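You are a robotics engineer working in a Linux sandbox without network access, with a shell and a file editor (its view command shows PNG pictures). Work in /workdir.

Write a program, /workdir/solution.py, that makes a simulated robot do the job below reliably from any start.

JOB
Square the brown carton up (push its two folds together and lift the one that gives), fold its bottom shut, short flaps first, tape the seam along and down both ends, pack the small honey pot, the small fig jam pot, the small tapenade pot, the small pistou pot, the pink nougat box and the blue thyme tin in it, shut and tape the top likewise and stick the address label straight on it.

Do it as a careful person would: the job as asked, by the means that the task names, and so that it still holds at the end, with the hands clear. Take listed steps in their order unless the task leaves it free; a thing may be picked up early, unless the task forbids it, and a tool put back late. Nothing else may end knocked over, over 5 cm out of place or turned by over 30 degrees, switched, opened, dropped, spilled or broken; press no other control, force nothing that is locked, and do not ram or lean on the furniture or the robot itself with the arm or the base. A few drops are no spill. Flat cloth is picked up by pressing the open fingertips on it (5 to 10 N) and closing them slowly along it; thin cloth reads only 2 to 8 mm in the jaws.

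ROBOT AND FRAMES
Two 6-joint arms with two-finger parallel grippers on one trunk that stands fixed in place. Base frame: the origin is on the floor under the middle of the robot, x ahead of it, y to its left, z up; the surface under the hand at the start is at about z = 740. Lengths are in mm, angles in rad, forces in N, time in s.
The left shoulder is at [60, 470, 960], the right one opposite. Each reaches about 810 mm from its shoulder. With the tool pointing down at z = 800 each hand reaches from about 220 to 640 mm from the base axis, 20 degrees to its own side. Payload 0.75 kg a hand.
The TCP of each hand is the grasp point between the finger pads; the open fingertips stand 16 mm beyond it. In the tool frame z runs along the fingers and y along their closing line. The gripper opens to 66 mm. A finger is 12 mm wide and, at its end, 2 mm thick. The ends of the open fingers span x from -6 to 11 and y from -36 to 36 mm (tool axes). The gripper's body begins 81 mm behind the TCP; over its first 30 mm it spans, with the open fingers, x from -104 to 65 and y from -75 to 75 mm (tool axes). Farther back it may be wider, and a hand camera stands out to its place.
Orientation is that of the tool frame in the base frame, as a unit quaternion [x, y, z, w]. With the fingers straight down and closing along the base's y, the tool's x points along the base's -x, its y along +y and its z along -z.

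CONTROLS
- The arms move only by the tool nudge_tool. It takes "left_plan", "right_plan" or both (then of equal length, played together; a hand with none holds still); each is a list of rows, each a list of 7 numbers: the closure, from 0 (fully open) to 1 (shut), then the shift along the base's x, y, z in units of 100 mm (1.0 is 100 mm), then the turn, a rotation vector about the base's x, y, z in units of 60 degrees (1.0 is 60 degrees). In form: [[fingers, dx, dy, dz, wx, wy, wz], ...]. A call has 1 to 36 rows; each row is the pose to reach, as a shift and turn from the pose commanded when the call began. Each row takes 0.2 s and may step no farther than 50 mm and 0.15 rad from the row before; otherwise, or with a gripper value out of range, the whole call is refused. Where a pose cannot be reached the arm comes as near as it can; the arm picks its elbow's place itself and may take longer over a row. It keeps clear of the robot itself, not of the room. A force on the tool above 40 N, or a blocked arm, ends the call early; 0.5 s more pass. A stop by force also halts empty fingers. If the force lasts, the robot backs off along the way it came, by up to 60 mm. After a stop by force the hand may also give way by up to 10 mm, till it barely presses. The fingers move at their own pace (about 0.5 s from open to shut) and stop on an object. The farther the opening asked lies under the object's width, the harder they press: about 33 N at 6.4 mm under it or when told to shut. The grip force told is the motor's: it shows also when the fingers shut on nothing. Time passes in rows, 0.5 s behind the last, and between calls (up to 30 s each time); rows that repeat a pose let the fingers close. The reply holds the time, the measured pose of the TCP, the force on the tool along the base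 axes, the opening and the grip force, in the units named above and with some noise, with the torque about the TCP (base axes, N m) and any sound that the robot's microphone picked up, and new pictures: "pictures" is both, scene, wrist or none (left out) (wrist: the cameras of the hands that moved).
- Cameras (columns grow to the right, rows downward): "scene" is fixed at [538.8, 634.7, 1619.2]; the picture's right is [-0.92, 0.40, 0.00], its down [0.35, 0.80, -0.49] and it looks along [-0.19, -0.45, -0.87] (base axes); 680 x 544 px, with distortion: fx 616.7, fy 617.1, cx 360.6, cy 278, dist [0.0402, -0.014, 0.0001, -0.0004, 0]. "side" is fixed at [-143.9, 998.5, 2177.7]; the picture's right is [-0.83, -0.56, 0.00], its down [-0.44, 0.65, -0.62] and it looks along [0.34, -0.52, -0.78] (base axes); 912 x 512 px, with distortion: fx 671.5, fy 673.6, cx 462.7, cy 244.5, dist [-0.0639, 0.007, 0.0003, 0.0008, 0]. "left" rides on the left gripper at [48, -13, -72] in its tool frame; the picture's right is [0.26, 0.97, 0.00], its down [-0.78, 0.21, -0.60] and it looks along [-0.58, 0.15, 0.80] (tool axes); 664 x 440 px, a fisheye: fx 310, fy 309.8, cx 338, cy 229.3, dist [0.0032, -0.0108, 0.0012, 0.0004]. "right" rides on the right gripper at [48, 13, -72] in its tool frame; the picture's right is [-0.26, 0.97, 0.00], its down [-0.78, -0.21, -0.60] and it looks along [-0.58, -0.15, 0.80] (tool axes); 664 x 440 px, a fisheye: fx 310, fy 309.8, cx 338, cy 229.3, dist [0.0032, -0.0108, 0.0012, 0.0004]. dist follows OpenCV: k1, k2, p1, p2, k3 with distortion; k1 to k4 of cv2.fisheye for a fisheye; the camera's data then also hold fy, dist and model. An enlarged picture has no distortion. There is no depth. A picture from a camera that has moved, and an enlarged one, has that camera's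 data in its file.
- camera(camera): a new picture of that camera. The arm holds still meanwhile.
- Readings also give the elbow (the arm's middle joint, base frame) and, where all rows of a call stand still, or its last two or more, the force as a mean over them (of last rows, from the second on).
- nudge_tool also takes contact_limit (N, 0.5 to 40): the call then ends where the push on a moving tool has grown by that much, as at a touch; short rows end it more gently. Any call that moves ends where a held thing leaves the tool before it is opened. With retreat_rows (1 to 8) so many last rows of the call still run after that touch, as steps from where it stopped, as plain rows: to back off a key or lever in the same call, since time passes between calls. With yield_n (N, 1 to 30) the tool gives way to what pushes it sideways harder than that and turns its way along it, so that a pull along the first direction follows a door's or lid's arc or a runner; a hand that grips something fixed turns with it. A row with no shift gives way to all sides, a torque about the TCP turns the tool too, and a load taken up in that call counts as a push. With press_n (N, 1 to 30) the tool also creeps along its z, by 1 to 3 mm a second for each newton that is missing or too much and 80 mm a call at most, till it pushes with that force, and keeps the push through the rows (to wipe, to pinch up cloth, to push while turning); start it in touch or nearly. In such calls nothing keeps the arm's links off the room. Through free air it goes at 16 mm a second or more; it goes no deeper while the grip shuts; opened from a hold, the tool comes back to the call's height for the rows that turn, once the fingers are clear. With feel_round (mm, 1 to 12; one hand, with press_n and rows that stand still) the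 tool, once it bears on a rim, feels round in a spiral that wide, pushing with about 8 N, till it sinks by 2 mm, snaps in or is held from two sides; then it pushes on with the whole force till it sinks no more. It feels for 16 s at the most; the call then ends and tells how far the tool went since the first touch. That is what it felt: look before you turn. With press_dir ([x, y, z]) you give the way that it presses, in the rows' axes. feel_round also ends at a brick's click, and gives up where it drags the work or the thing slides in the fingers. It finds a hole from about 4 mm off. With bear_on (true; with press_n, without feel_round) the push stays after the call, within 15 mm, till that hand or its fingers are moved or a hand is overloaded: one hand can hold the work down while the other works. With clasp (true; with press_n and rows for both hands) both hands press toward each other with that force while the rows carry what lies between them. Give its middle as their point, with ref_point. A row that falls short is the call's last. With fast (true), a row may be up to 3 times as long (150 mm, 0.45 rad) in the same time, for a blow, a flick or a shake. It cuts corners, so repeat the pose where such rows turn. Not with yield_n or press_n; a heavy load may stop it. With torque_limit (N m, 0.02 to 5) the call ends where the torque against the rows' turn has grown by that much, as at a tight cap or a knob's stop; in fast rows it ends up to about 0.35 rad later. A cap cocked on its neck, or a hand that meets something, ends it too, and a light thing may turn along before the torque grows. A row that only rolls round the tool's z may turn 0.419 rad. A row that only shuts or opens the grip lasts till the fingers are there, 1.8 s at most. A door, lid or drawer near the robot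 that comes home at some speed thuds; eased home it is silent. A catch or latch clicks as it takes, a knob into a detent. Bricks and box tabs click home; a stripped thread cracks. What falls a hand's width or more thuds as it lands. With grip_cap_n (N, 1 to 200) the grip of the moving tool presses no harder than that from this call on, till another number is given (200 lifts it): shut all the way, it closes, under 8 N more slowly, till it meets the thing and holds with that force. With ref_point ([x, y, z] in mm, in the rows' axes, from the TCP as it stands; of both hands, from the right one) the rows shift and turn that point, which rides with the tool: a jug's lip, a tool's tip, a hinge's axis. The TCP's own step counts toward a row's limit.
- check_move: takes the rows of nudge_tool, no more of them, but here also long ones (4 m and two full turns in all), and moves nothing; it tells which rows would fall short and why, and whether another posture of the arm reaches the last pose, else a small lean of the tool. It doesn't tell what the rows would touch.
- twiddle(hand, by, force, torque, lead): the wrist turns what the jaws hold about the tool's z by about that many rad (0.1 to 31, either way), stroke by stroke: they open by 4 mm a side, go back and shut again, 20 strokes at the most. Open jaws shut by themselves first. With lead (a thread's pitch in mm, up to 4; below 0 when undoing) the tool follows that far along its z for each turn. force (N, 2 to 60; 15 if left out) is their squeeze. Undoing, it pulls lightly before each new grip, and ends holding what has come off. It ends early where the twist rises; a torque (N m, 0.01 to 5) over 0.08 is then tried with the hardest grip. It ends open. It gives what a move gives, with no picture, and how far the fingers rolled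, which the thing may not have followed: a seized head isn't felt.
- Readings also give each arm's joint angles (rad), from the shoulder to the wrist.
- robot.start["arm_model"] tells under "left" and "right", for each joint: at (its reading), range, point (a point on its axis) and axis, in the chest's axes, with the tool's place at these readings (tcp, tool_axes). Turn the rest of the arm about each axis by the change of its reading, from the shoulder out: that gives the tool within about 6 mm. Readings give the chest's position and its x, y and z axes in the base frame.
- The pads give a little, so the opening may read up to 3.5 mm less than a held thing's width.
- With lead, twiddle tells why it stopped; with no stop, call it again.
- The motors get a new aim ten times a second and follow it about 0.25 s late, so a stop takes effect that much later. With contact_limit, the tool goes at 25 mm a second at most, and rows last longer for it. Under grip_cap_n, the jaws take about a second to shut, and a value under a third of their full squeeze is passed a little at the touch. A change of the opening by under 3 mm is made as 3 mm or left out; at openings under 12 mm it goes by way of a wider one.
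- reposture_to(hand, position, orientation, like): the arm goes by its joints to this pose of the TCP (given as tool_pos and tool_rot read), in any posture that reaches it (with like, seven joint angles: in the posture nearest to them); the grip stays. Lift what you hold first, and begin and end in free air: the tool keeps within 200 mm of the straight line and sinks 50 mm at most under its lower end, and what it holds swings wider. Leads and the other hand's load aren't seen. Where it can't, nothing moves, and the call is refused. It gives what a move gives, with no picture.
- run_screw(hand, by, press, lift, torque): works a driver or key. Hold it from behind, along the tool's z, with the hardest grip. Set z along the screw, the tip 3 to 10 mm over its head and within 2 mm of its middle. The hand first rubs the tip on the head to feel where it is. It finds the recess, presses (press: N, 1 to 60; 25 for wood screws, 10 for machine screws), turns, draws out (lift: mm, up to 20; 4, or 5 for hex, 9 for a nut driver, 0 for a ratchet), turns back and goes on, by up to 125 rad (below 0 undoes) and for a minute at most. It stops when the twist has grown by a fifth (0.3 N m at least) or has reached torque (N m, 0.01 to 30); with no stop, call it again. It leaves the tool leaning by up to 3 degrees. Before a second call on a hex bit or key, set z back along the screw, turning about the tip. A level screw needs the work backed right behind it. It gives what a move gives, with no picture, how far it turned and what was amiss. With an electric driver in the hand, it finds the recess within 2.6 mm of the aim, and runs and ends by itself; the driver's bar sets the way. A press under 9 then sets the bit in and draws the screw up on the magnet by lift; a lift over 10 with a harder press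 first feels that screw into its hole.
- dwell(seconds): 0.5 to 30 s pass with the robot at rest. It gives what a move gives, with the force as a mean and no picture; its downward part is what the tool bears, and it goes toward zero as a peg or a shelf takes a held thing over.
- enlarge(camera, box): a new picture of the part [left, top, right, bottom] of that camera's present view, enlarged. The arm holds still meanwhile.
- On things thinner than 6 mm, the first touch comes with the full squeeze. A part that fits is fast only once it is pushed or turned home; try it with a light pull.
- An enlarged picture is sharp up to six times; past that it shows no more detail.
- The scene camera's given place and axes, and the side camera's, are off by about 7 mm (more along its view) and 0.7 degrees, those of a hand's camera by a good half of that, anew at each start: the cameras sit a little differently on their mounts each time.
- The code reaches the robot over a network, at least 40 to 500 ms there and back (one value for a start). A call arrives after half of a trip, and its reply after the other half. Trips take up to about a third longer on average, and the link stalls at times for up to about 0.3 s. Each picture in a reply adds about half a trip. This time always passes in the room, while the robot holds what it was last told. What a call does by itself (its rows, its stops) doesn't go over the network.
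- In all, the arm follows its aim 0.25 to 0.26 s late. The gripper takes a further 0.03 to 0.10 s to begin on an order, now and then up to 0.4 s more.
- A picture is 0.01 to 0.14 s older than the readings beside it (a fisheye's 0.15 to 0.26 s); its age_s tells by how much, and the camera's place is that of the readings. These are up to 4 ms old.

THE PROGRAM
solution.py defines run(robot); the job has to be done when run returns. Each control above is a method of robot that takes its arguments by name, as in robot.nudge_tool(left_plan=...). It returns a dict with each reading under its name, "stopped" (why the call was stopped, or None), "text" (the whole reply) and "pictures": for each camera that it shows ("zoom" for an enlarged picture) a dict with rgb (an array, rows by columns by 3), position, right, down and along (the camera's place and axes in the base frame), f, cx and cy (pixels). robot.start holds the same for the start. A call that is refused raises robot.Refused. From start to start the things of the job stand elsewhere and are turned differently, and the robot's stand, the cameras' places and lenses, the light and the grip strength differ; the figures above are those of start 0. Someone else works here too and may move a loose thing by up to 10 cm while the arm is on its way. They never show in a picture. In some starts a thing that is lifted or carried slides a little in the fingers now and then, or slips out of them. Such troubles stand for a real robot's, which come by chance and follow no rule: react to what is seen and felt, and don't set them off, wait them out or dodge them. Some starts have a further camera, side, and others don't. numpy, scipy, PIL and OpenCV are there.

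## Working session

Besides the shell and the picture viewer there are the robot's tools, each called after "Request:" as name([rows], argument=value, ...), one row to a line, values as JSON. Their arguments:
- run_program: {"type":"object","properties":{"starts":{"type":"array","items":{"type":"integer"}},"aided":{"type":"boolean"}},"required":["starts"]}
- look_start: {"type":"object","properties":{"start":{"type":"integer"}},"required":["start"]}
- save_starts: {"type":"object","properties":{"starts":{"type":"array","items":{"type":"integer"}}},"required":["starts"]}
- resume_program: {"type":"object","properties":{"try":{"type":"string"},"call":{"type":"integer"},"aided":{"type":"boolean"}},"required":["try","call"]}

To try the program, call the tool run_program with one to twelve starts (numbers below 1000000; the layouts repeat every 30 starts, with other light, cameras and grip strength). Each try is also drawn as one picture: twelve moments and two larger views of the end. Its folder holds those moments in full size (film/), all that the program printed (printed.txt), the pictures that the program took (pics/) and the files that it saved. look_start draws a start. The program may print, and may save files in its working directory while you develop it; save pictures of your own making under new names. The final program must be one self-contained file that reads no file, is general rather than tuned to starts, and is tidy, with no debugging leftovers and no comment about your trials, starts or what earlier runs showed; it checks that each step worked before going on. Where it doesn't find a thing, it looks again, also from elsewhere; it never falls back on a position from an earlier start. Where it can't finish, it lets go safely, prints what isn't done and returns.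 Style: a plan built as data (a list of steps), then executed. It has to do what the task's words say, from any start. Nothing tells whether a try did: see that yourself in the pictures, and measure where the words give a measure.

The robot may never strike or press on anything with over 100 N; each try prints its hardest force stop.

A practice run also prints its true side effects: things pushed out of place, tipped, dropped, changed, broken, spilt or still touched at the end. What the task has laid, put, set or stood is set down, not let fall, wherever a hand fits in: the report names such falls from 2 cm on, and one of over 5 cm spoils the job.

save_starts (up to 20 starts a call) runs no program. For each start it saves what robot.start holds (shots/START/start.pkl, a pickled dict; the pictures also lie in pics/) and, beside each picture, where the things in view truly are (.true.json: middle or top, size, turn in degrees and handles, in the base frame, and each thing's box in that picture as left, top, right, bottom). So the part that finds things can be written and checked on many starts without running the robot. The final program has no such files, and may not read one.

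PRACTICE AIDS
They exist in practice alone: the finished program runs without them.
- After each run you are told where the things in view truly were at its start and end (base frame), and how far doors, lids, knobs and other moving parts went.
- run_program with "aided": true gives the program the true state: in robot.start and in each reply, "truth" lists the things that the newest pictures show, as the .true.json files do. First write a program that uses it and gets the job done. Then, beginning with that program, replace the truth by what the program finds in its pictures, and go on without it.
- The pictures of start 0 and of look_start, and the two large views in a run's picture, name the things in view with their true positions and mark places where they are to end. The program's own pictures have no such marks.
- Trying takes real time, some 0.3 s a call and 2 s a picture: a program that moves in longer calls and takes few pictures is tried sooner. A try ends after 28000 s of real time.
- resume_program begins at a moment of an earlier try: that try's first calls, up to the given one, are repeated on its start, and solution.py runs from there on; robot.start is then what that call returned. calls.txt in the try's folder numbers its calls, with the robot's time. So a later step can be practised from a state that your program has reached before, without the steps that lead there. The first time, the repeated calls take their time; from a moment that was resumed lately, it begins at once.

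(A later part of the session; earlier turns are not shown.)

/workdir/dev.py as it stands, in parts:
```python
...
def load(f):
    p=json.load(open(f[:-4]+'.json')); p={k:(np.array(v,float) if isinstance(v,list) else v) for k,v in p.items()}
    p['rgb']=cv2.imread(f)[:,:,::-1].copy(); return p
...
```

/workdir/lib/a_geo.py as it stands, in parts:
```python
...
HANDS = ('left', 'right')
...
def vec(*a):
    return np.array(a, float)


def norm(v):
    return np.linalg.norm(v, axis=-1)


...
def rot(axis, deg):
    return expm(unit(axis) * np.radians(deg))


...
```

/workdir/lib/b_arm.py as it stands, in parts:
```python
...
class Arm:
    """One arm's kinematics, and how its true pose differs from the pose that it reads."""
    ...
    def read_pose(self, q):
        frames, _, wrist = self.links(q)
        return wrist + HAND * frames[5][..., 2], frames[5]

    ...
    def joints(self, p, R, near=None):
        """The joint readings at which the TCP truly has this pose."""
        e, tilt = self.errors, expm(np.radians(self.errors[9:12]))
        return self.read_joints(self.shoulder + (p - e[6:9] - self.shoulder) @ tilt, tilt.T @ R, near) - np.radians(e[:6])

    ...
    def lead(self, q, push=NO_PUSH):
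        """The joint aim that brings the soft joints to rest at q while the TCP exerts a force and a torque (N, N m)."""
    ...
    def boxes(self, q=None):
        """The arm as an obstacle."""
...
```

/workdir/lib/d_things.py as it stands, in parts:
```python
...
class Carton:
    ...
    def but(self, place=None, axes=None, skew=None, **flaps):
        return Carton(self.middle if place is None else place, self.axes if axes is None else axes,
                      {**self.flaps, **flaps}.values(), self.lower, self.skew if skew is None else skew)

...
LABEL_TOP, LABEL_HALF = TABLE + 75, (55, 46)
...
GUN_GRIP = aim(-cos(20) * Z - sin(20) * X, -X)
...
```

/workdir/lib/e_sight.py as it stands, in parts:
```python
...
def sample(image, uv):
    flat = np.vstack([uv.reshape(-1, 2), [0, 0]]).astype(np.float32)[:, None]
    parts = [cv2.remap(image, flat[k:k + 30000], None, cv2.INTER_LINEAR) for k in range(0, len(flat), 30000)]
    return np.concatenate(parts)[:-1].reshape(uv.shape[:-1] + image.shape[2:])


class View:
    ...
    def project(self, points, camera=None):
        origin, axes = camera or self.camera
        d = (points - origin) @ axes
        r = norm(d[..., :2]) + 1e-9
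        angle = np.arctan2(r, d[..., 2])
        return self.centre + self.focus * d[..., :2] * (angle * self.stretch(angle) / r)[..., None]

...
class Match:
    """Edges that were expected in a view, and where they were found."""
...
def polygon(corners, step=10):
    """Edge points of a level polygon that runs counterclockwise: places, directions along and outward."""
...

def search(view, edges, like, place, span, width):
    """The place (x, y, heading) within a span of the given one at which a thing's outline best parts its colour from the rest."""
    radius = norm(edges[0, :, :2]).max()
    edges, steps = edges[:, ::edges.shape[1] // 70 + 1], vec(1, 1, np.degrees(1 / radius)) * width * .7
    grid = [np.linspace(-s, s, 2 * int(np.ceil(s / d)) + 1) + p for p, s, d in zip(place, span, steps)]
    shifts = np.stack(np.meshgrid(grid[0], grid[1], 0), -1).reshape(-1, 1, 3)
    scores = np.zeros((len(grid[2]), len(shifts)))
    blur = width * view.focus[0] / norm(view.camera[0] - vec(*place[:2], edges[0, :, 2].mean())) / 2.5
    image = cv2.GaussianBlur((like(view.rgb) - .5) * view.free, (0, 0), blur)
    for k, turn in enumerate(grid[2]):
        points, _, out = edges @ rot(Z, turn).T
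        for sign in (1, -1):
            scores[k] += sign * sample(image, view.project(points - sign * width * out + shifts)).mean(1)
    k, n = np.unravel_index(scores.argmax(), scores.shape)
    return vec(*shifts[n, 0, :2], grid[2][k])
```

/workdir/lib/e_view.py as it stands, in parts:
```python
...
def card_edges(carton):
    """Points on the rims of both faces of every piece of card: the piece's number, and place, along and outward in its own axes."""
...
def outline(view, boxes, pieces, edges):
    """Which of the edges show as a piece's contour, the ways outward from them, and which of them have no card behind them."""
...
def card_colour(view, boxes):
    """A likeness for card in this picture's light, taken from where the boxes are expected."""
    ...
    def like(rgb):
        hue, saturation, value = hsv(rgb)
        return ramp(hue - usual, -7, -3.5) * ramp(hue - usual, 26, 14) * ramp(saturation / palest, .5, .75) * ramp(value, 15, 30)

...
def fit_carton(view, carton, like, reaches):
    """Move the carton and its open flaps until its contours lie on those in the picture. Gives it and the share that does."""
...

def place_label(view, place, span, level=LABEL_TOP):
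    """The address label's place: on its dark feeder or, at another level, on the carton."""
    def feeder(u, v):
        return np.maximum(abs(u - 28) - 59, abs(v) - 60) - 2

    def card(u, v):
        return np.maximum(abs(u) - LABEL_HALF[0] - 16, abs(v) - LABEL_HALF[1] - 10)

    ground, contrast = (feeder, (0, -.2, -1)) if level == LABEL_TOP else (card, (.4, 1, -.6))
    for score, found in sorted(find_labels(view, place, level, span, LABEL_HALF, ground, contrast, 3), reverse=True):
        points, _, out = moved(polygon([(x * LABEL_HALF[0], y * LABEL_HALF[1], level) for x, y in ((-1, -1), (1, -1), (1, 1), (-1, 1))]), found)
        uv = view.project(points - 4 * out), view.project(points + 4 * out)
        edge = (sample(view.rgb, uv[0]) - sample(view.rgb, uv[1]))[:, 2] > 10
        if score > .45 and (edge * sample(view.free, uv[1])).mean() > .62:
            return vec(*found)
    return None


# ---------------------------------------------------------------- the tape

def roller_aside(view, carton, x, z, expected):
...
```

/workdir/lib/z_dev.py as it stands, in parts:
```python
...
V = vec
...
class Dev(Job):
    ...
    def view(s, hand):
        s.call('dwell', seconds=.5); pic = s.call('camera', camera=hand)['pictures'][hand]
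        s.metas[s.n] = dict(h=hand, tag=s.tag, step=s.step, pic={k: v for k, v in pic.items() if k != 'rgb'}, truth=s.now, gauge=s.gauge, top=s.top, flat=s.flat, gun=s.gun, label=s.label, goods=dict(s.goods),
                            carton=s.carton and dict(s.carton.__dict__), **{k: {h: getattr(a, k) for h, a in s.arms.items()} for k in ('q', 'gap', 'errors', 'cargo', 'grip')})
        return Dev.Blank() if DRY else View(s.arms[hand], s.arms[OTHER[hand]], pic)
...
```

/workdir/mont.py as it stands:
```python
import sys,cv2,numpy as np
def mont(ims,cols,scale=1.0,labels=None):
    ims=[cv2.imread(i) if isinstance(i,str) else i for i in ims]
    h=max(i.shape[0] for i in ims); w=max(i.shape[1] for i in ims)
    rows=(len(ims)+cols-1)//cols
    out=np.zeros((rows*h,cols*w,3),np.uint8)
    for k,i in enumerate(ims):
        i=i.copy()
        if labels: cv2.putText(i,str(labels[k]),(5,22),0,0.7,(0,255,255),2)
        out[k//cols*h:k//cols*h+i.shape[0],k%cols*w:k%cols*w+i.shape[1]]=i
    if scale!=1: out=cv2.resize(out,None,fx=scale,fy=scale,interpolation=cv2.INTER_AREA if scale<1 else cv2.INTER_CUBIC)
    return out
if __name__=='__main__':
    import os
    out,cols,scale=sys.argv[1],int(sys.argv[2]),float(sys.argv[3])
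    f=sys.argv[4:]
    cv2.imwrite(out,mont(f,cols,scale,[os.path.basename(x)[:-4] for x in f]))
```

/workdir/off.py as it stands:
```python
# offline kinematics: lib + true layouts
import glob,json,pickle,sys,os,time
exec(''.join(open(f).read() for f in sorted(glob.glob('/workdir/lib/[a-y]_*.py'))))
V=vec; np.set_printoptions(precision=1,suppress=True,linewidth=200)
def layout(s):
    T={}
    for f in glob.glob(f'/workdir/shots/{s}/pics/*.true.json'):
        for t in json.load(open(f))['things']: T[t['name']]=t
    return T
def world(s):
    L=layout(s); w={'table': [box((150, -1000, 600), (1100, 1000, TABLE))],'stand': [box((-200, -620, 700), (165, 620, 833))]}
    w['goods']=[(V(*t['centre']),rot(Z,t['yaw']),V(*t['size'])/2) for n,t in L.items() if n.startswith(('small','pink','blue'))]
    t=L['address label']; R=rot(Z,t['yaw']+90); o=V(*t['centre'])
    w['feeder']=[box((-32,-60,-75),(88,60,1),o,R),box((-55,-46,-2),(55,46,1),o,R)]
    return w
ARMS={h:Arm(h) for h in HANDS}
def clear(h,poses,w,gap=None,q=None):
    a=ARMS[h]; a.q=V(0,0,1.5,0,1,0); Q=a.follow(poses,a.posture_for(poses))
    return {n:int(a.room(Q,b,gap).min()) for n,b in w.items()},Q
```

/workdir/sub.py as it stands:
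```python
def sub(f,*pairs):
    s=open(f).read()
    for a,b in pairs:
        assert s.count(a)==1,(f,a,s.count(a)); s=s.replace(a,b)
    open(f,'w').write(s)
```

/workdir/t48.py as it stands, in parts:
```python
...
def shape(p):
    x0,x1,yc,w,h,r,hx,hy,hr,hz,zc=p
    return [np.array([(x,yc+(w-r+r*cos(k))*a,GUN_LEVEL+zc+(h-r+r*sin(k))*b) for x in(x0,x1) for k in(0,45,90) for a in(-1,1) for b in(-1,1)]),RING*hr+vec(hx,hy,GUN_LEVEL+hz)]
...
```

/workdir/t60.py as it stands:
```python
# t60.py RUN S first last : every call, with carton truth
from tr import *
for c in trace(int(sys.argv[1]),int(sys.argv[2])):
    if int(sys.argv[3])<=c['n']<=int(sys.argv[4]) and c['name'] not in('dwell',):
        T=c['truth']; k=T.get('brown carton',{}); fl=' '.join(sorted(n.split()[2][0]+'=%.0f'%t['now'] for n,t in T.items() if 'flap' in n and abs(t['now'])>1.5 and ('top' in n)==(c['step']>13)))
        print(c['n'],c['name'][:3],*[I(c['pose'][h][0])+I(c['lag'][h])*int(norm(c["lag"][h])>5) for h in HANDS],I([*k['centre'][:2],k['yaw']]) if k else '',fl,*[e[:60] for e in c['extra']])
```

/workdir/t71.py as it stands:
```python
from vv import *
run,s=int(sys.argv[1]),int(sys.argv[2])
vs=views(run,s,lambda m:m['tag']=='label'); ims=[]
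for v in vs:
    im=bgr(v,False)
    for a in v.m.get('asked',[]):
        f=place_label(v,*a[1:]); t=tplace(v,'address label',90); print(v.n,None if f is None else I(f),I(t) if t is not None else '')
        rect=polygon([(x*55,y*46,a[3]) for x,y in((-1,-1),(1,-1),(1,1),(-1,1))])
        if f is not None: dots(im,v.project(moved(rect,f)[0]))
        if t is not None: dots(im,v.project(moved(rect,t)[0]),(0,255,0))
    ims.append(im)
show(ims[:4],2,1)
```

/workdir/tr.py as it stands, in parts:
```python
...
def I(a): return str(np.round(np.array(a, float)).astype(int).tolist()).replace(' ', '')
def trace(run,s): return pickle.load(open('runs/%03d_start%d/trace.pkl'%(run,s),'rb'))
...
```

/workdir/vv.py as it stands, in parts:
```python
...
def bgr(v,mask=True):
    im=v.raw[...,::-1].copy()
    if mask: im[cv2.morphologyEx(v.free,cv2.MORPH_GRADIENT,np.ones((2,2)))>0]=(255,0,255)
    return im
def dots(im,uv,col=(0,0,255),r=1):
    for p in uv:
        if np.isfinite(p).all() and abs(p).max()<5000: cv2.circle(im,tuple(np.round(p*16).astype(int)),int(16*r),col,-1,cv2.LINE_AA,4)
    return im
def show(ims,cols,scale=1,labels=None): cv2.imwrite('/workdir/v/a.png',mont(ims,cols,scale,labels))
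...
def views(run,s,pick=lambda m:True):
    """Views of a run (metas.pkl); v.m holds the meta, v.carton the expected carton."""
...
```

```bash
cd /workdir; awk '$5==815' t72.txt | cut -d' ' -f1,2,4,7,8,10 | paste - - - ; echo;  awk '$5!=815' t72.txt | cut -d' ' -f1,2,5,7,8,10 | paste - - -; cut -d' ' -f11 t72.txt | sort -n | tail -1
```

```text
67 1 1 [2,0,-1] 0.89 [3,0,-1]	67 11 1 [0,-2,0] 0.73 [2,-2,0]	67 14 1 [0,0,0] 0.80 [2,0,-1]
67 14 27 [1,-1,0] 1.00 [2,0,0]	67 2 1 [0,1,1] 0.70 [3,4,-2]	67 20 1 [2,0,1] 1.00 [2,0,1]
67 24 1 [-3,-1,-1] 1.00 [-2,-2,-1]	67 26 1 [-1,-1,0] 0.83 [2,-2,0]	67 26 27 [-1,-1,0] 1.00 [1,0,-1]
67 7 1 [1,0,0] 1.00 [1,0,0]	67 7 27 [1,-1,0] 0.98 [1,-1,0]	73 1 1 [3,1,1] 1.00 [4,1,0]
73 11 1 [0,-1,1] 1.00 [2,0,2]	73 11 27 [1,-1,0] 1.00 [2,0,1]	73 2 1 [0,1,0] 1.00 [3,3,-1]
73 20 1 [1,0,1] 1.00 [2,1,1]	73 20 27 [2,1,1] 1.00 [2,1,0]	73 24 1 [-3,-3,-1] 1.00 [-1,-3,-1]
73 24 27 [-2,-2,-1] 1.00 [-1,-2,-2]	73 5 1 [-2,-1,0] 1.00 [0,-1,-1]	73 5 27 [-1,-1,0] 1.00 [0,-1,0]
79 1 1 [2,1,1] 1.00 [3,1,0]	79 1 27 [2,1,0] 0.98 [2,0,1]	79 10 1 [3,-1,1] 1.00 [4,-1,1]
79 10 27 [3,-1,1] 1.00 [3,-1,1]	79 16 1 [0,1,0] 1.00 [1,2,0]	79 16 27 [1,0,0] 1.00 [1,1,0]
79 16 27 [2,1,0] 1.00 [3,2,1]	79 16 27 [1,1,0] 1.00 [2,2,1]	79 16 27 [2,1,-1] 1.00 [2,2,0]
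79 2 1 [1,1,0] 1.00 [3,3,-1]	79 4 1 [-4,0,-1] 1.00 [-1,0,-1]	79 4 27 [-3,-1,0] 1.00 [-2,1,-4]
79 8 1 [1,1,0] 0.98 [1,0,1]	79 8 27 [1,-1,0] 1.00 [1,0,0]	81 16 1 [1,1,0] 1.00 [1,2,0]
81 16 27 [0,0,0] 1.00 [1,1,0]	81 16 27 [2,1,0] 1.00 [3,2,1]	81 16 27 [1,2,0] 0.95 [2,2,1]
81 16 27 [1,2,0] 0.97 [2,2,0]	81 2 1 [0,1,0] 1.00 [3,3,-1]	81 28 1 [3,-1,1] 1.00 [4,-1,2]
81 28 27 [3,-1,1] 1.00 [3,-1,2]	81 34 1 [-3,0,-1] 1.00 [-3,0,-1]	81 34 27 [-3,-1,0] 1.00 [-3,-1,-2]
81 53 1 [0,-1,0] 1.00 [0,0,0]	81 53 27 [-1,0,0] 1.00 [0,2,-1]	81 6 1 [-3,-2,-1] 0.62 None
81 6 1 [-4,-2,0] 0.45 None	81 6 1 [-2,-1,-1] 0.98 [2,0,-1]	81 6 27 [-6,5,7] 0.48 None
81 6 27 [-1,0,0] 1.00 [-1,1,0]	83 12 1 [0,1,0] 1.00 [0,0,1]	83 12 27 [1,0,0] 1.00 [1,0,0]
83 16 1 [0,1,0] 1.00 [2,2,0]	83 16 27 [0,0,0] 1.00 [2,1,0]	83 2 1 [1,1,0] 1.00 [3,3,-1]
83 2 27 [0,1,0] 1.00 [3,2,-2]	83 53 1 [-1,-1,0] 1.00 [0,0,0]	83 6 1 [-2,-1,0] 1.00 [-3,-2,-1]
83 6 27 [-1,-1,0] 1.00 None	83 6 27 [-1,-1,0] 1.00 [-2,-1,0]	83 7 1 [1,0,0] 1.00 [2,1,0]
83 7 27 [1,-1,0] 1.00 [1,0,-1]	84 60 1 [1,0,-1] 1.00 [2,0,0]	84 60 27 [1,0,0] 1.00 [2,1,-1]
84 69 1 [0,-2,0] 1.00 [1,-2,1]	84 69 27 [0,-2,1] 1.00 [1,-2,0]	84 77 1 [1,0,1] 1.00 [2,0,0]
84 77 27 [2,0,1] 1.00 [1,0,1]	84 78 1 [-1,-1,0] 1.00 [1,-1,0]	84 78 27 [-2,-1,0] 0.78 None
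84 78 27 [-2,0,0] 1.00 [0,0,1]	84 79 1 [1,0,0] 1.00 [1,0,0]	84 79 27 [0,0,0] 0.98 [1,0,-1]
84 81 1 [0,-1,1] 1.00 [0,-1,0]	84 81 27 [0,-1,1] 1.00 [1,-1,-1]	84 82 1 [-1,-1,0] 1.00 [-1,0,0]
84 82 27 [-1,-1,0] 1.00 [0,0,1]	84 85 1 [-1,-1,0] 1.00 [-1,-2,0]	84 85 27 [0,-1,0] 0.98 [29,-10,-1]
84 85 27 [-1,0,0] 0.94 [28,-11,-2]	84 85 27 [-1,-1,0] 0.91 [28,-4,-1]	84 85 27 [-1,-1,0] 0.92 [28,-5,-1]

67 14 834 [0,-1,0] 1.00 [1,-1,-1]	67 26 834 [0,0,0] 1.00 [0,0,0]	67 7 834 [0,-1,1] 1.00 [0,-1,0]
73 11 900 [-6,0,0] 0.83 [0,0,0]	73 11 900 [0,2,0] 0.80 [3,2,-1]	73 11 834 [-1,-2,1] 1.00 [0,-2,1]
73 20 900 [-3,1,1] 0.88 [1,0,1]	73 20 900 [1,3,0] 0.89 [2,3,1]	73 20 834 [1,-1,1] 1.00 [1,-1,2]
73 24 900 [-6,0,0] 0.83 [-2,0,0]	73 24 834 [-1,-2,0] 1.00 [0,-1,0]	73 5 900 [-4,2,0] 0.81 [-3,2,0]
73 5 834 [-1,0,0] 0.92 [0,0,-1]	79 1 900 [-1,1,1] 0.92 [-1,1,0]	79 1 834 [0,-1,1] 1.00 [0,-1,1]
79 10 900 [-4,0,1] 0.91 [-2,1,0]	79 10 834 [0,-2,0] 1.00 [1,-1,0]	79 4 900 [-4,2,0] 0.84 [0,2,0]
79 4 900 [0,4,0] 0.88 [2,4,-1]	79 4 834 [-1,0,0] 1.00 [-1,-1,0]	79 8 900 [-3,2,0] 0.94 [-3,1,0]
79 8 834 [0,-1,0] 1.00 [1,0,0]	81 28 894 [0,0,1] 0.92 [0,0,0]	81 28 834 [1,-1,1] 1.00 [1,-1,0]
81 34 894 [-2,0,0] 0.92 [-2,1,0]	81 34 834 [-1,0,0] 1.00 [-1,0,0]	81 53 894 [0,-1,1] 0.92 [-1,-1,0]
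81 53 834 [1,-1,0] 1.00 [1,-1,0]	81 6 894 [-1,0,0] 0.92 [0,-1,0]	81 6 834 [-1,0,0] 1.00 [0,0,0]
83 12 894 [-1,-1,1] 0.92 [0,0,0]	83 12 834 [0,-1,0] 1.00 [0,0,0]	83 16 894 [-2,-1,0] 0.92 [-2,0,0]
83 16 834 [0,0,0] 1.00 [0,1,0]	83 2 894 [-2,-1,0] 0.91 [-1,0,0]	83 2 834 [0,0,0] 1.00 [0,0,0]
83 6 894 [-1,-1,0] 0.92 [0,-1,0]	83 6 834 [0,-1,0] 1.00 [0,0,0]	83 7 894 [0,-1,0] 0.91 [0,-1,-1]
83 7 834 [-1,-1,0] 1.00 [0,-1,-1]	84 60 894 [-1,-2,0] 0.92 [0,-2,1]	84 60 834 [0,-1,0] 1.00 [0,-1,-1]
84 69 894 [-1,-1,0] 0.92 [0,-1,-1]	84 69 834 [1,-1,-1] 1.00 [1,-1,0]	84 77 894 [-1,0,0] 0.92 [0,0,1]
84 77 834 [0,-1,0] 1.00 [0,0,0]	84 78 894 [-2,0,0] 0.92 [-2,0,0]	84 78 834 [-1,-1,0] 1.00 [-1,-1,-1]
84 79 894 [0,-1,0] 0.89 [-1,-1,0]	84 79 834 [0,-2,-1] 1.00 [0,-2,-1]	84 81 894 [-2,-1,0] 0.91 [0,-1,0]
84 81 834 [-1,0,0] 1.00 [-1,-1,1]	84 82 894 [-1,0,0] 0.91 [0,0,0]	84 82 834 [0,-1,-1] 1.00 [0,-1,0]
5.2
```

```bash
cd /workdir; python3 - <<'E'
from sub import sub
s=open('lib/e_view.py').read()
a=s.index('def place_label('); b=s.index('# ---------------------------------------------------------------- the tape\n')
new='''def place_label(view, place, span, level=LABEL_TOP):
    """The address label's place at a level: where a rectangle of its size is whiter inside than outside all along its rim."""
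    rim = polygon([(x * LABEL_HALF[0], y * LABEL_HALF[1], level) for x, y in ((-1, -1), (1, -1), (1, 1), (-1, 1))], 7)
    white = np.log(cv2.morphologyEx(view.rgb[..., 2], cv2.MORPH_CLOSE, np.ones((5, 5))) + 12)
    white[view.free < .5] = np.nan

    def steps(turn, shifts, width):
        points, _, out = rim @ rot(Z, turn).T
        inside, outside = (sample(white, view.project(points + s * width * out + shifts)) for s in (-1, 1))
        return np.nan_to_num(inside - outside)

    for width, enough in ((6, .08), (2.5, .15), (1.2, .3)):
        shifts, turns = places(place, span, [.7 * width] * 3)
        scores = np.array([np.tanh(steps(turn, shifts, width) / enough).mean(1) for turn in turns])
        k, n = np.unravel_index(scores.argmax(), scores.shape)
        place, span = vec(*shifts[n, 0, :2], turns[k]), [1.3 * width] * 3
    return place if (steps(turns[k], shifts[n], 3.5) > .06).mean() > .77 else None


'''
open('lib/e_view.py','w').write(s[:a]+new+s[b:])
sub('lib/e_sight.py',('''def search(view''','''def places(place, span, steps):
    """A grid of level shifts and a row of headings that cover a span round a place."""
    grid = [np.linspace(-s, s, 2 * int(np.ceil(s / d)) + 1) + p for p, s, d in zip(place, span, steps)]
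    return np.stack(np.meshgrid(grid[0], grid[1], 0), -1).reshape(-1, 1, 3), grid[2]


def search(view'''),
('''    edges, steps = edges[:, ::edges.shape[1] // 70 + 1], vec(1, 1, np.degrees(1 / radius)) * width * .7
    grid = [np.linspace(-s, s, 2 * int(np.ceil(s / d)) + 1) + p for p, s, d in zip(place, span, steps)]
    shifts = np.stack(np.meshgrid(grid[0], grid[1], 0), -1).reshape(-1, 1, 3)
    scores = np.zeros((len(grid[2]), len(shifts)))
''','''    shifts, turns = places(place, span, vec(1, 1, np.degrees(1 / radius)) * width * .7)
    edges, scores = edges[:, ::edges.shape[1] // 70 + 1], np.zeros((len(turns), len(shifts)))
'''),('enumerate(grid[2])','enumerate(turns)'),('grid[2][k])','turns[k])'))
E
export OMP_NUM_THREADS=1; python3 t71.py 84 85; python3 t60.py 84 69 475 492; python3 t60.py 84 69 515 524;  python3 t60.py 84 69 555 566
```

```text
59 [513,-305,-2] [513,-304,-2]
512 [513,-305,-2] [513,-304,-2]
529 [512,-304,-2] [514,-304,-2]
548 [513,-304,-2] [514,-304,-2]
566 [512,-304,-2] [514,-303,-2]
475 nud [422,-29,844] [384,-407,997] [405,68,1] b=90 f=88 l=90 r=90
476 nud [425,-30,844] [384,-407,998] [405,68,1] b=90 f=88 l=90 r=90
477 nud [426,-30,844] [563,-18,1047][-4,2,-5] [405,68,1] b=90 f=88 l=90 r=90
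479 cam [426,-30,844] [563,-18,1047][-4,2,-5] [405,68,1] b=90 f=88 l=90 r=90 taken
480 nud [426,-30,844] [575,-17,986][-4,3,-4] [405,68,1] b=90 f=88 l=90 r=90
481 nud [426,-31,844] [570,-20,959][-9,-1,-31] [405,68,1] b=90 f=88 l=90 r=90
483 nud [427,-31,846][5,-2,2] [425,-21,1143][-145,0,184] [405,68,1] b=89 f=87 l=90 r=90
484 nud [427,-31,846][5,-2,3] [404,-22,1151][2,3,23] [405,68,1] b=89 f=86 l=90 r=90
485 nud [413,-14,952][-3,-22,42] [404,-22,1151][1,3,23] [405,68,1] b=53 f=53 l=89 r=89
486 nud [413,-13,953][-4,-21,42] [386,-409,1021][1,0,25] [405,68,1] b=53 f=53 l=89 r=89
487 nud [410,-36,996][-2,-24,43] [386,-409,1021][1,0,24] [405,68,1] b=53 f=53 l=89 r=89
488 nud [410,-36,996][-2,-24,44] [386,-409,1021][1,0,24] [405,68,1] b=53 f=53 l=89 r=89
489 nud [410,-37,997][-3,-24,44] [386,-408,1044][0,2,23] [405,68,1] b=53 f=53 l=89 r=89
490 nud [410,-37,997][-3,-24,44] [386,-408,1044][0,2,23] [405,68,1] b=53 f=53 l=89 r=89
491 rep [288,166,1060][-124,178,107] [386,-408,1044][0,2,24] [405,68,1] b=53 f=53 l=89 r=89
515 nud [420,-33,843] [385,-415,998] [405,68,1] b=90 f=88 l=90 r=90
516 nud [430,-30,844][10,3,0] [385,-415,998] [405,68,1] b=90 f=88 l=90 r=90
517 nud [431,-30,843][11,3,0] [564,-17,1050] [405,68,1] b=90 f=88 l=90 r=90
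519 cam [431,-30,843][11,3,0] [564,-17,1049] [405,68,1] b=90 f=88 l=90 r=90 taken
520 nud [431,-30,843][11,3,0] [575,-16,987][-3,3,-3] [405,68,1] b=90 f=88 l=90 r=90
521 nud [431,-31,845][11,2,1] [571,-19,959][-7,0,-32] [405,68,1] b=90 f=88 l=90 r=90
523 nud [432,-32,846][12,2,2] [426,-21,1148][-145,-2,189] [405,68,1] b=89 f=87 l=90 r=90
524 nud [432,-32,846][12,2,2] [402,-22,1156][1,2,28] [405,68,1] b=89 f=86 l=90 r=90
555 nud [421,-31,844] [385,-420,996] [405,68,1] b=90 f=88 l=90 r=90
556 nud [427,-30,844][6,1,0] [385,-420,997] [405,68,1] b=90 f=88 l=90 r=90
557 nud [427,-31,844][6,0,0] [566,-16,1043][1,3,-9] [405,68,1] b=90 f=88 l=90 r=90
559 cam [428,-31,844][7,0,0] [566,-16,1043][1,3,-9] [405,68,1] b=90 f=88 l=90 r=90 taken
560 nud [428,-31,844][7,0,0] [577,-20,985][-1,-1,-5] [405,68,1] b=90 f=88 l=90 r=90
561 nud [428,-31,844][7,0,0] [569,-25,987][1,-6,-4] [405,68,1] b=90 f=88 l=90 r=90 heard: rip, snap, rip
562 nud [428,-31,844][7,0,0] [562,-26,988][4,-7,-3] [405,68,1] b=90 f=88 l=90 r=90
563 nud [428,-31,844][7,0,0] [557,-23,1026][0,-4,-5] [405,68,1] b=90 f=88 l=90 r=90 heard: snap, rip, rip
564 nud [428,-31,844][7,0,0] [568,-19,1052] [405,68,1] b=90 f=88 l=90 r=90 heard: rip
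565 nud [435,-26,843][14,5,0] [567,-19,1045] [405,68,1] b=90 f=90 l=90 r=90
566 nud [435,-26,843][14,5,0] [567,-19,1045] [405,68,1] b=90 f=90 l=90 r=90
```

```bash
cd /workdir; cat tr.py; cat > t73.py <<'E'
from tr import *
import glob
for d in sorted(glob.glob('runs/08[134]_start*')):
    run,s=int(d[5:8]),int(d.split('start')[1]); T=trace(run,s); M=pickle.load(open(d+'/metas.pkl','rb')); out=[]
    for k,c in enumerate(T):
        if c['n'] in M and M[c['n']]['tag']=='roller' and T[k+1]['pose']['right'][0][2]<c['pose']['right'][0][2]-40:
            a=Arm('right'); a.errors=M[c['n']]['errors']['right']; line=f'{run}/{s}/{c["step"]} '
            q=a.joints(*T[k+1]['pose']['right'],M[c['n']]['q']['right']); line+='q3=%.0f '%np.degrees(q[2])+I(M[c['n']]['carton']['middle'][:2])+' '
            line+=' '.join('%.0f'%norm(V(*e['force']['right'])) for e in T[k:k+7])+' '+I(T[k+2]['force']['right'])
            print(line)
E
OMP_NUM_THREADS=1 python3 t73.py; grep -n -i -B1 -A3 "stop" runs/084_start69/calls.txt | cut -c1-300 | head -30
```

```text
# tr.py RUN START first last : per-call trace
from off import *
def I(a): return str(np.round(np.array(a, float)).astype(int).tolist()).replace(' ', '')
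def trace(run,s): return pickle.load(open('runs/%03d_start%d/trace.pkl'%(run,s),'rb'))
def show(run,s,a,b,extra=None):
    for c in trace(run,s):
        if a<=c['n']<=b and c['name']=='nudge_tool':
            T=c['truth']; k=T.get('brown carton',{}); w=[T[n]['now'] for n in('brown carton left wall','brown carton right wall') if n in T]+[180-T[n]['now'] for n in('brown carton back wall',) if n in T]
            fl=' '.join(sorted(n.split()[3][0].upper()+n.split()[2][0]+'=%.0f'%t['now'] for n,t in T.items() if 'flap' in n and abs(t['now'])>1.5))
            print(c['n'],*[I(c['lag'][h]) for h in HANDS],I(k.get('centre',[])),k.get('yaw'),k.get('tilt'),'w%.0f'%w[0] if w else '',fl,*[e[:40] for e in c['extra']],extra(c) if extra else '')
if __name__=='__main__':
    for s in sys.argv[2].split(','): print('start',s); show(int(sys.argv[1]),int(s),int(sys.argv[3]),int(sys.argv[4]))
81/16/9 q3=59 [391,-42] 7 2 22 22 13 20 7 [19,5,-9]
81/16/25 q3=47 [403,-28] 1 19 24 24 18 21 12 [20,6,-11]
81/2/9 q3=56 [392,-39] 1 10 22 22 12 21 8 [20,5,-9]
81/2/9 q3=64 [387,-45] 1 4 21 21 13 19 10 [19,4,-8]
81/2/25 q3=46 [403,-28] 1 19 24 23 22 20 13 [20,6,-11]
81/2/25 q3=45 [403,-29] 1 20 24 24 24 22 10 [20,6,-12]
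81/2/25 q3=45 [403,-29] 2 20 23 25 24 22 9 [20,5,-11]
81/2/25 q3=46 [403,-29] 1 21 23 25 22 22 13 [19,6,-11]
81/28/9 q3=52 [394,-40] 2 9 23 24 13 21 6 [20,6,-8]
81/28/25 q3=42 [407,-30] 12 19 25 26 13 22 12 [22,5,-12]
81/34/9 q3=51 [401,-39] 1 2 23 24 13 22 8 [21,6,-7]
81/34/25 q3=46 [404,-28] 3 10 23 24 21 21 6 [20,6,-10]
81/53/9 q3=54 [394,-43] 3 2 22 22 14 21 8 [20,6,-8]
81/53/25 q3=47 [405,-31] 1 13 23 23 16 21 12 [19,7,-10]
81/53/25 q3=48 [405,-31] 1 19 23 24 22 22 12 [19,6,-11]
81/53/25 q3=47 [405,-31] 2 19 24 24 18 21 13 [20,6,-12]
81/6/9 q3=55 [392,-40] 2 1 21 20 12 20 1 [19,6,-8]
81/6/9 q3=63 [372,-42] 1 2 21 23 12 19 11 [19,6,-7]
81/6/25 q3=46 [403,-31] 3 18 24 26 13 22 13 [20,6,-10]
83/12/9 q3=54 [397,-42] 1 2 24 22 13 21 12 [21,6,-9]
83/12/25 q3=45 [404,-31] 5 16 24 26 15 21 9 [21,7,-11]
83/16/9 q3=57 [392,-43] 1 1 22 23 15 19 12 [20,5,-8]
83/16/25 q3=44 [404,-30] 2 9 23 25 13 22 6 [20,7,-10]
83/2/9 q3=56 [395,-43] 1 0 22 24 13 21 11 [20,6,-8]
83/2/25 q3=49 [404,-29] 1 18 23 24 14 22 14 [20,6,-10]
83/6/9 q3=55 [394,-41] 2 0 22 24 13 19 11 [20,5,-7]
83/6/25 q3=48 [404,-32] 1 18 25 25 14 21 13 [21,6,-11]
83/7/9 q3=54 [400,-44] 3 4 24 24 14 22 10 [22,6,-8]
83/7/25 q3=43 [407,-30] 4 20 25 22 13 23 9 [22,7,-10]
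84/60/9 q3=56 [394,-41] 1 1 23 23 15 20 8 [21,5,-9]
84/60/25 q3=46 [405,-30] 2 13 24 23 14 21 11 [21,6,-10]
84/69/9 q3=57 [397,-38] 2 2 20 23 13 21 6 [17,5,-9]
84/69/25 q3=41 [408,-30] 2 21 18 18 17 16 14 [-16,-9,1]
84/69/25 q3=42 [408,-29] 1 22 15 14 17 15 14 [-12,-7,-1]
84/69/25 q3=42 [407,-28] 9 21 24 25 13 24 10 [20,7,-11]
84/77/9 q3=56 [394,-41] 3 2 24 25 13 20 12 [22,6,-9]
84/77/25 q3=46 [404,-29] 3 18 25 26 14 22 15 [22,7,-10]
84/78/9 q3=57 [396,-45] 2 3 22 22 12 19 6 [20,5,-8]
84/78/25 q3=49 [406,-31] 2 17 23 24 14 21 8 [20,7,-10]
84/79/9 q3=54 [396,-44] 2 9 24 25 14 22 13 [22,6,-9]
84/79/25 q3=45 [404,-29] 7 18 24 25 18 22 10 [21,8,-11]
84/81/9 q3=55 [396,-40] 4 10 23 24 13 22 9 [21,6,-8]
84/81/25 q3=45 [405,-30] 7 17 24 25 12 23 7 [20,6,-10]
84/82/9 q3=59 [396,-44] 2 1 23 24 13 20 12 [21,4,-9]
84/82/25 q3=46 [405,-32] 3 3 25 25 14 22 10 [22,7,-10]
84/85/9 q3=52 [401,-43] 1 16 23 24 13 20 13 [21,6,-8]
84/85/25 q3=51 [405,-32] 0 17 22 23 15 21 8 [20,5,-10]
```

```bash
cd /workdir; cat > t74.py <<'E'
from tr import *
import glob
R=[]
for d in sorted(glob.glob('runs/0[78]*_start*')):
    run,s=int(d[5:8]),int(d.split('start')[1])
    if not os.path.exists(d+'/trace.pkl'): continue
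    T=trace(run,s)
    for a,b in zip(T,T[1:]):
        if b['name']!='nudge_tool': continue
        for h in HANDS:
            if norm(a['pose'][h][0]-b['pose'][h][0])>1: R.append((norm(V(*a['force'][h])-b['force'][h]),norm(V(*b['force'][h])),run,s,b['step'],b['n'],h,I(a['force'][h]),I(b['force'][h])))
pickle.dump(R,open('t74.pkl','wb'))
for r in sorted(R,reverse=True)[:14]: print('%.0f %.0f'%r[:2],*r[2:])
print()
R=[r for r in R if r[2]>=83]
import collections
for key in (0,1):
    D=collections.defaultdict(list)
    for r in R: D[r[4],r[6][0]].append(r[key])
    print(' '.join('%d%s:%.0f'%(*k,max(v)) for k,v in sorted(D.items()) if max(v)>24))
E
OMP_NUM_THREADS=1 python3 t74.py; sed -n 478,483p runs/084_start69/calls.txt | cut -c1-200; grep -i "could not" runs/084_start69/printed.txt | cut -c1-2000 | grep -o "Could not.*"
```

```text
46 25 82 2 25 553 right [-20,-10,0] [22,7,-11]
45 25 83 7 25 485 right [-18,-9,0] [22,7,-10]
44 24 84 69 25 561 right [-19,-9,-1] [20,7,-11]
43 25 81 28 25 484 right [-17,-8,0] [22,5,-12]
43 25 84 77 25 471 right [-16,-8,0] [22,7,-10]
43 25 73 24 25 482 right [-18,-8,-1] [21,6,-12]
42 23 81 2 25 698 right [-18,-9,0] [20,5,-11]
42 24 79 8 25 470 right [-17,-9,0] [20,6,-11]
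42 24 81 2 25 624 right [-18,-9,1] [20,6,-12]
42 23 81 2 25 772 right [-18,-10,1] [19,6,-11]
42 24 81 53 25 634 right [-17,-9,1] [20,6,-12]
42 25 83 6 25 473 right [-16,-9,0] [21,6,-11]
42 24 81 2 25 551 right [-17,-10,1] [20,6,-11]
42 24 79 8 9 191 right [-17,-8,-3] [22,7,-8]

3l:41 3r:26 7l:27 9l:32 9r:38 17l:25 20l:27 21l:30 23l:30 23r:25 25l:29 25r:45 27r:35
3l:35 3r:24 9l:30 9r:25 10r:28 20l:27 25l:28 25r:26 26r:25 27r:30
478 1028.5 s dwell
479 1028.9 s camera
480 1032.3 s nudge_tool
481 1033.9 s nudge_tool
482 1035.8 s dwell
483 1044.0 s nudge_tool
Could not tape the top: a move was stopped: stopped in row 4 (right hand): the force on the tool passed its limit at 40 N (the readings are from after the stop); the commanded pose is now the measured one.
Could not tape the top: a move was stopped: stopped in row 4 (right hand): the force on the tool passed its limit at 40 N (the readings are from after the stop); the commanded pose is now the measured one.
```

```bash
cd /workdir; cat > t75.py <<'E'
from tr import *
R=[r for r in pickle.load(open('t74.pkl','rb')) if r[2]>=83]
for st,h in((3,'left'),(9,'left'),(9,'right'),(27,'right'),(23,'left'),(21,'left')):
    for r in sorted([r for r in R if r[4]==st and r[6]==h],reverse=True)[:4]:
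        n0=min(c['n'] for c in trace(r[2],r[3]) if c['step']==st); print('%.0f %.0f'%r[:2],*r[2:],'+',r[5]-n0)
for c in trace(84,69):
    if 476<=c['n']<=482: print(c['n'],c['name'],I(c['force']['right']))
for c in trace(84,77):
    if 466<=c['n']<=482: print(c['n'],c['name'],I(c['force']['right']))
M=pickle.load(open('runs/084_start69/metas.pkl','rb')); c=trace(84,69)[481]
a=Arm('right'); a.errors=M[479]['errors']['right']; q=a.joints(*c['pose']['right'],M[479]['q']['right']); a.load=.4,GUN_GRIP.T@V(85,15,-3)
print(c['n'],a.read_pose(a.lead(q))[0]-a.read_pose(q)[0])
E
OMP_NUM_THREADS=1 python3 t75.py
```

```text
41 6 83 53 3 93 left [-17,28,14] [4,-4,-1] + 9
35 35 83 53 3 92 left [1,1,0] [-17,28,14] + 8
27 10 84 77 3 93 left [-6,17,2] [7,-5,-4] + 9
25 8 84 85 3 90 left [-7,17,3] [7,-3,-4] + 9
32 9 84 60 9 210 left [0,0,28] [7,-6,-3] + 22
32 10 84 77 9 214 left [-1,2,28] [7,-7,-1] + 23
31 9 83 12 9 212 left [0,0,28] [6,-5,-3] + 23
31 9 83 7 9 213 left [2,0,28] [6,-5,-2] + 22
38 23 84 85 9 195 right [-14,-7,-2] [21,6,-8] + 5
34 13 84 79 9 202 right [18,10,-5] [-11,-5,4] + 9
33 12 83 12 9 198 right [19,8,-4] [-11,-4,4] + 9
33 13 84 85 9 199 right [18,9,-4] [-11,-5,4] + 9
35 7 84 85 27 535 right [-19,-5,22] [6,4,0] + 26
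32 6 84 85 27 517 right [-18,-5,20] [5,3,0] + 8
31 7 84 85 27 554 right [-17,-5,19] [5,4,-2] + 45
29 7 84 85 27 572 right [-14,-4,18] [6,3,0] + 63
30 13 84 77 23 430 left [-3,16,5] [2,-13,0] + 8
28 11 84 79 23 447 left [-2,16,4] [2,-11,-1] + 8
28 13 83 12 23 427 left [-2,15,5] [3,-12,0] + 8
28 12 84 85 23 429 left [-2,15,5] [2,-11,-1] + 8
30 15 84 79 21 422 left [-10,11,4] [10,-11,-1] + 8
30 15 84 79 21 423 left [10,-11,-1] [-12,10,-2] + 9
27 12 84 77 21 405 left [-10,11,6] [8,-8,-2] + 8
27 15 84 77 21 406 left [8,-8,-2] [-12,9,-3] + 9
476 nudge_tool [0,1,-10]
477 nudge_tool [2,0,0]
478 dwell [-2,-1,0]
479 camera [-2,-1,0]
480 nudge_tool [-19,-9,0]
481 nudge_tool [-16,-9,1]
482 dwell [-16,-7,0]
466 nudge_tool [1,1,-8]
467 nudge_tool [-2,0,-1]
468 dwell [-2,-1,-2]
469 camera [-2,-1,-2]
470 nudge_tool [-16,-8,0]
471 nudge_tool [22,7,-10]
472 nudge_tool [23,7,-9]
473 nudge_tool [9,0,-10]
474 nudge_tool [19,9,-8]
475 nudge_tool [-11,-6,7]
476 nudge_tool [8,4,0]
477 dwell [7,4,1]
478 camera [7,4,1]
479 nudge_tool [-11,-6,5]
480 nudge_tool [2,0,6]
481 nudge_tool [7,4,2]
482 nudge_tool [4,6,-9]
482 [-0.3 -0.5 34.4]
```

```bash
cd /workdir; cat > t76.py <<'E'
from vv import *
run,s=int(sys.argv[1]),int(sys.argv[2]); ns=[int(a) for a in sys.argv[3:]]
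ims=[]
for v in views(run,s,lambda m:m['tag']=='carton'):
    if v.n not in ns and not (ns[0]<0 and v.m['step']==-ns[0]): continue
    im=bgr(v,False); k=v.carton; like=card_colour(v,k.boxes())
    c,sh=fit_carton(v,k,like,(22, 16, 11, 8, 6, 4, 3, 3)); print(v.n,'%.2f'%sh,I(c.middle-k.middle),I([*c.flaps.values()]))
    if v.m['step'] in(9,25):
        c2,sh=fit_carton(v,k.but(left=53,right=53),like,(22, 16, 11, 8, 6, 4, 3, 3)); print('   open %.2f'%sh,I(c2.middle-k.middle),I([*c2.flaps.values()]))
    seen,shown,outer=outline(v,c.boxes(),*card_edges(c)); m=Match(v,shown[:,outer],like,3); uv=v.project(shown[0,outer]); dots(im,uv); dots(im,uv[m.used],(0,255,0))
    ims+=[im,cv2.cvtColor(np.uint8(255*like(v.rgb)),cv2.COLOR_GRAY2BGR)]
show(ims[:6],2,.8)
E
export OMP_NUM_THREADS=1; python3 t76.py 84 69 -25; python3 t76.py 84 69 250 253 256
```

```text
493 0.78 [-1,1,0] [90,90,90,90]
   open 0.95 [-1,1,0] [90,90,53,52]
533 0.78 [0,0,0] [90,90,90,90]
   open 0.96 [0,0,0] [90,90,54,52]
583 0.88 [0,-1,0] [90,90,90,90]
   open 0.80 [0,-1,0] [90,90,53,54]
250 0.79 [4,2,0] [0,1,2,0]
253 0.54 [5,0,0] [0,0,1,0]
```

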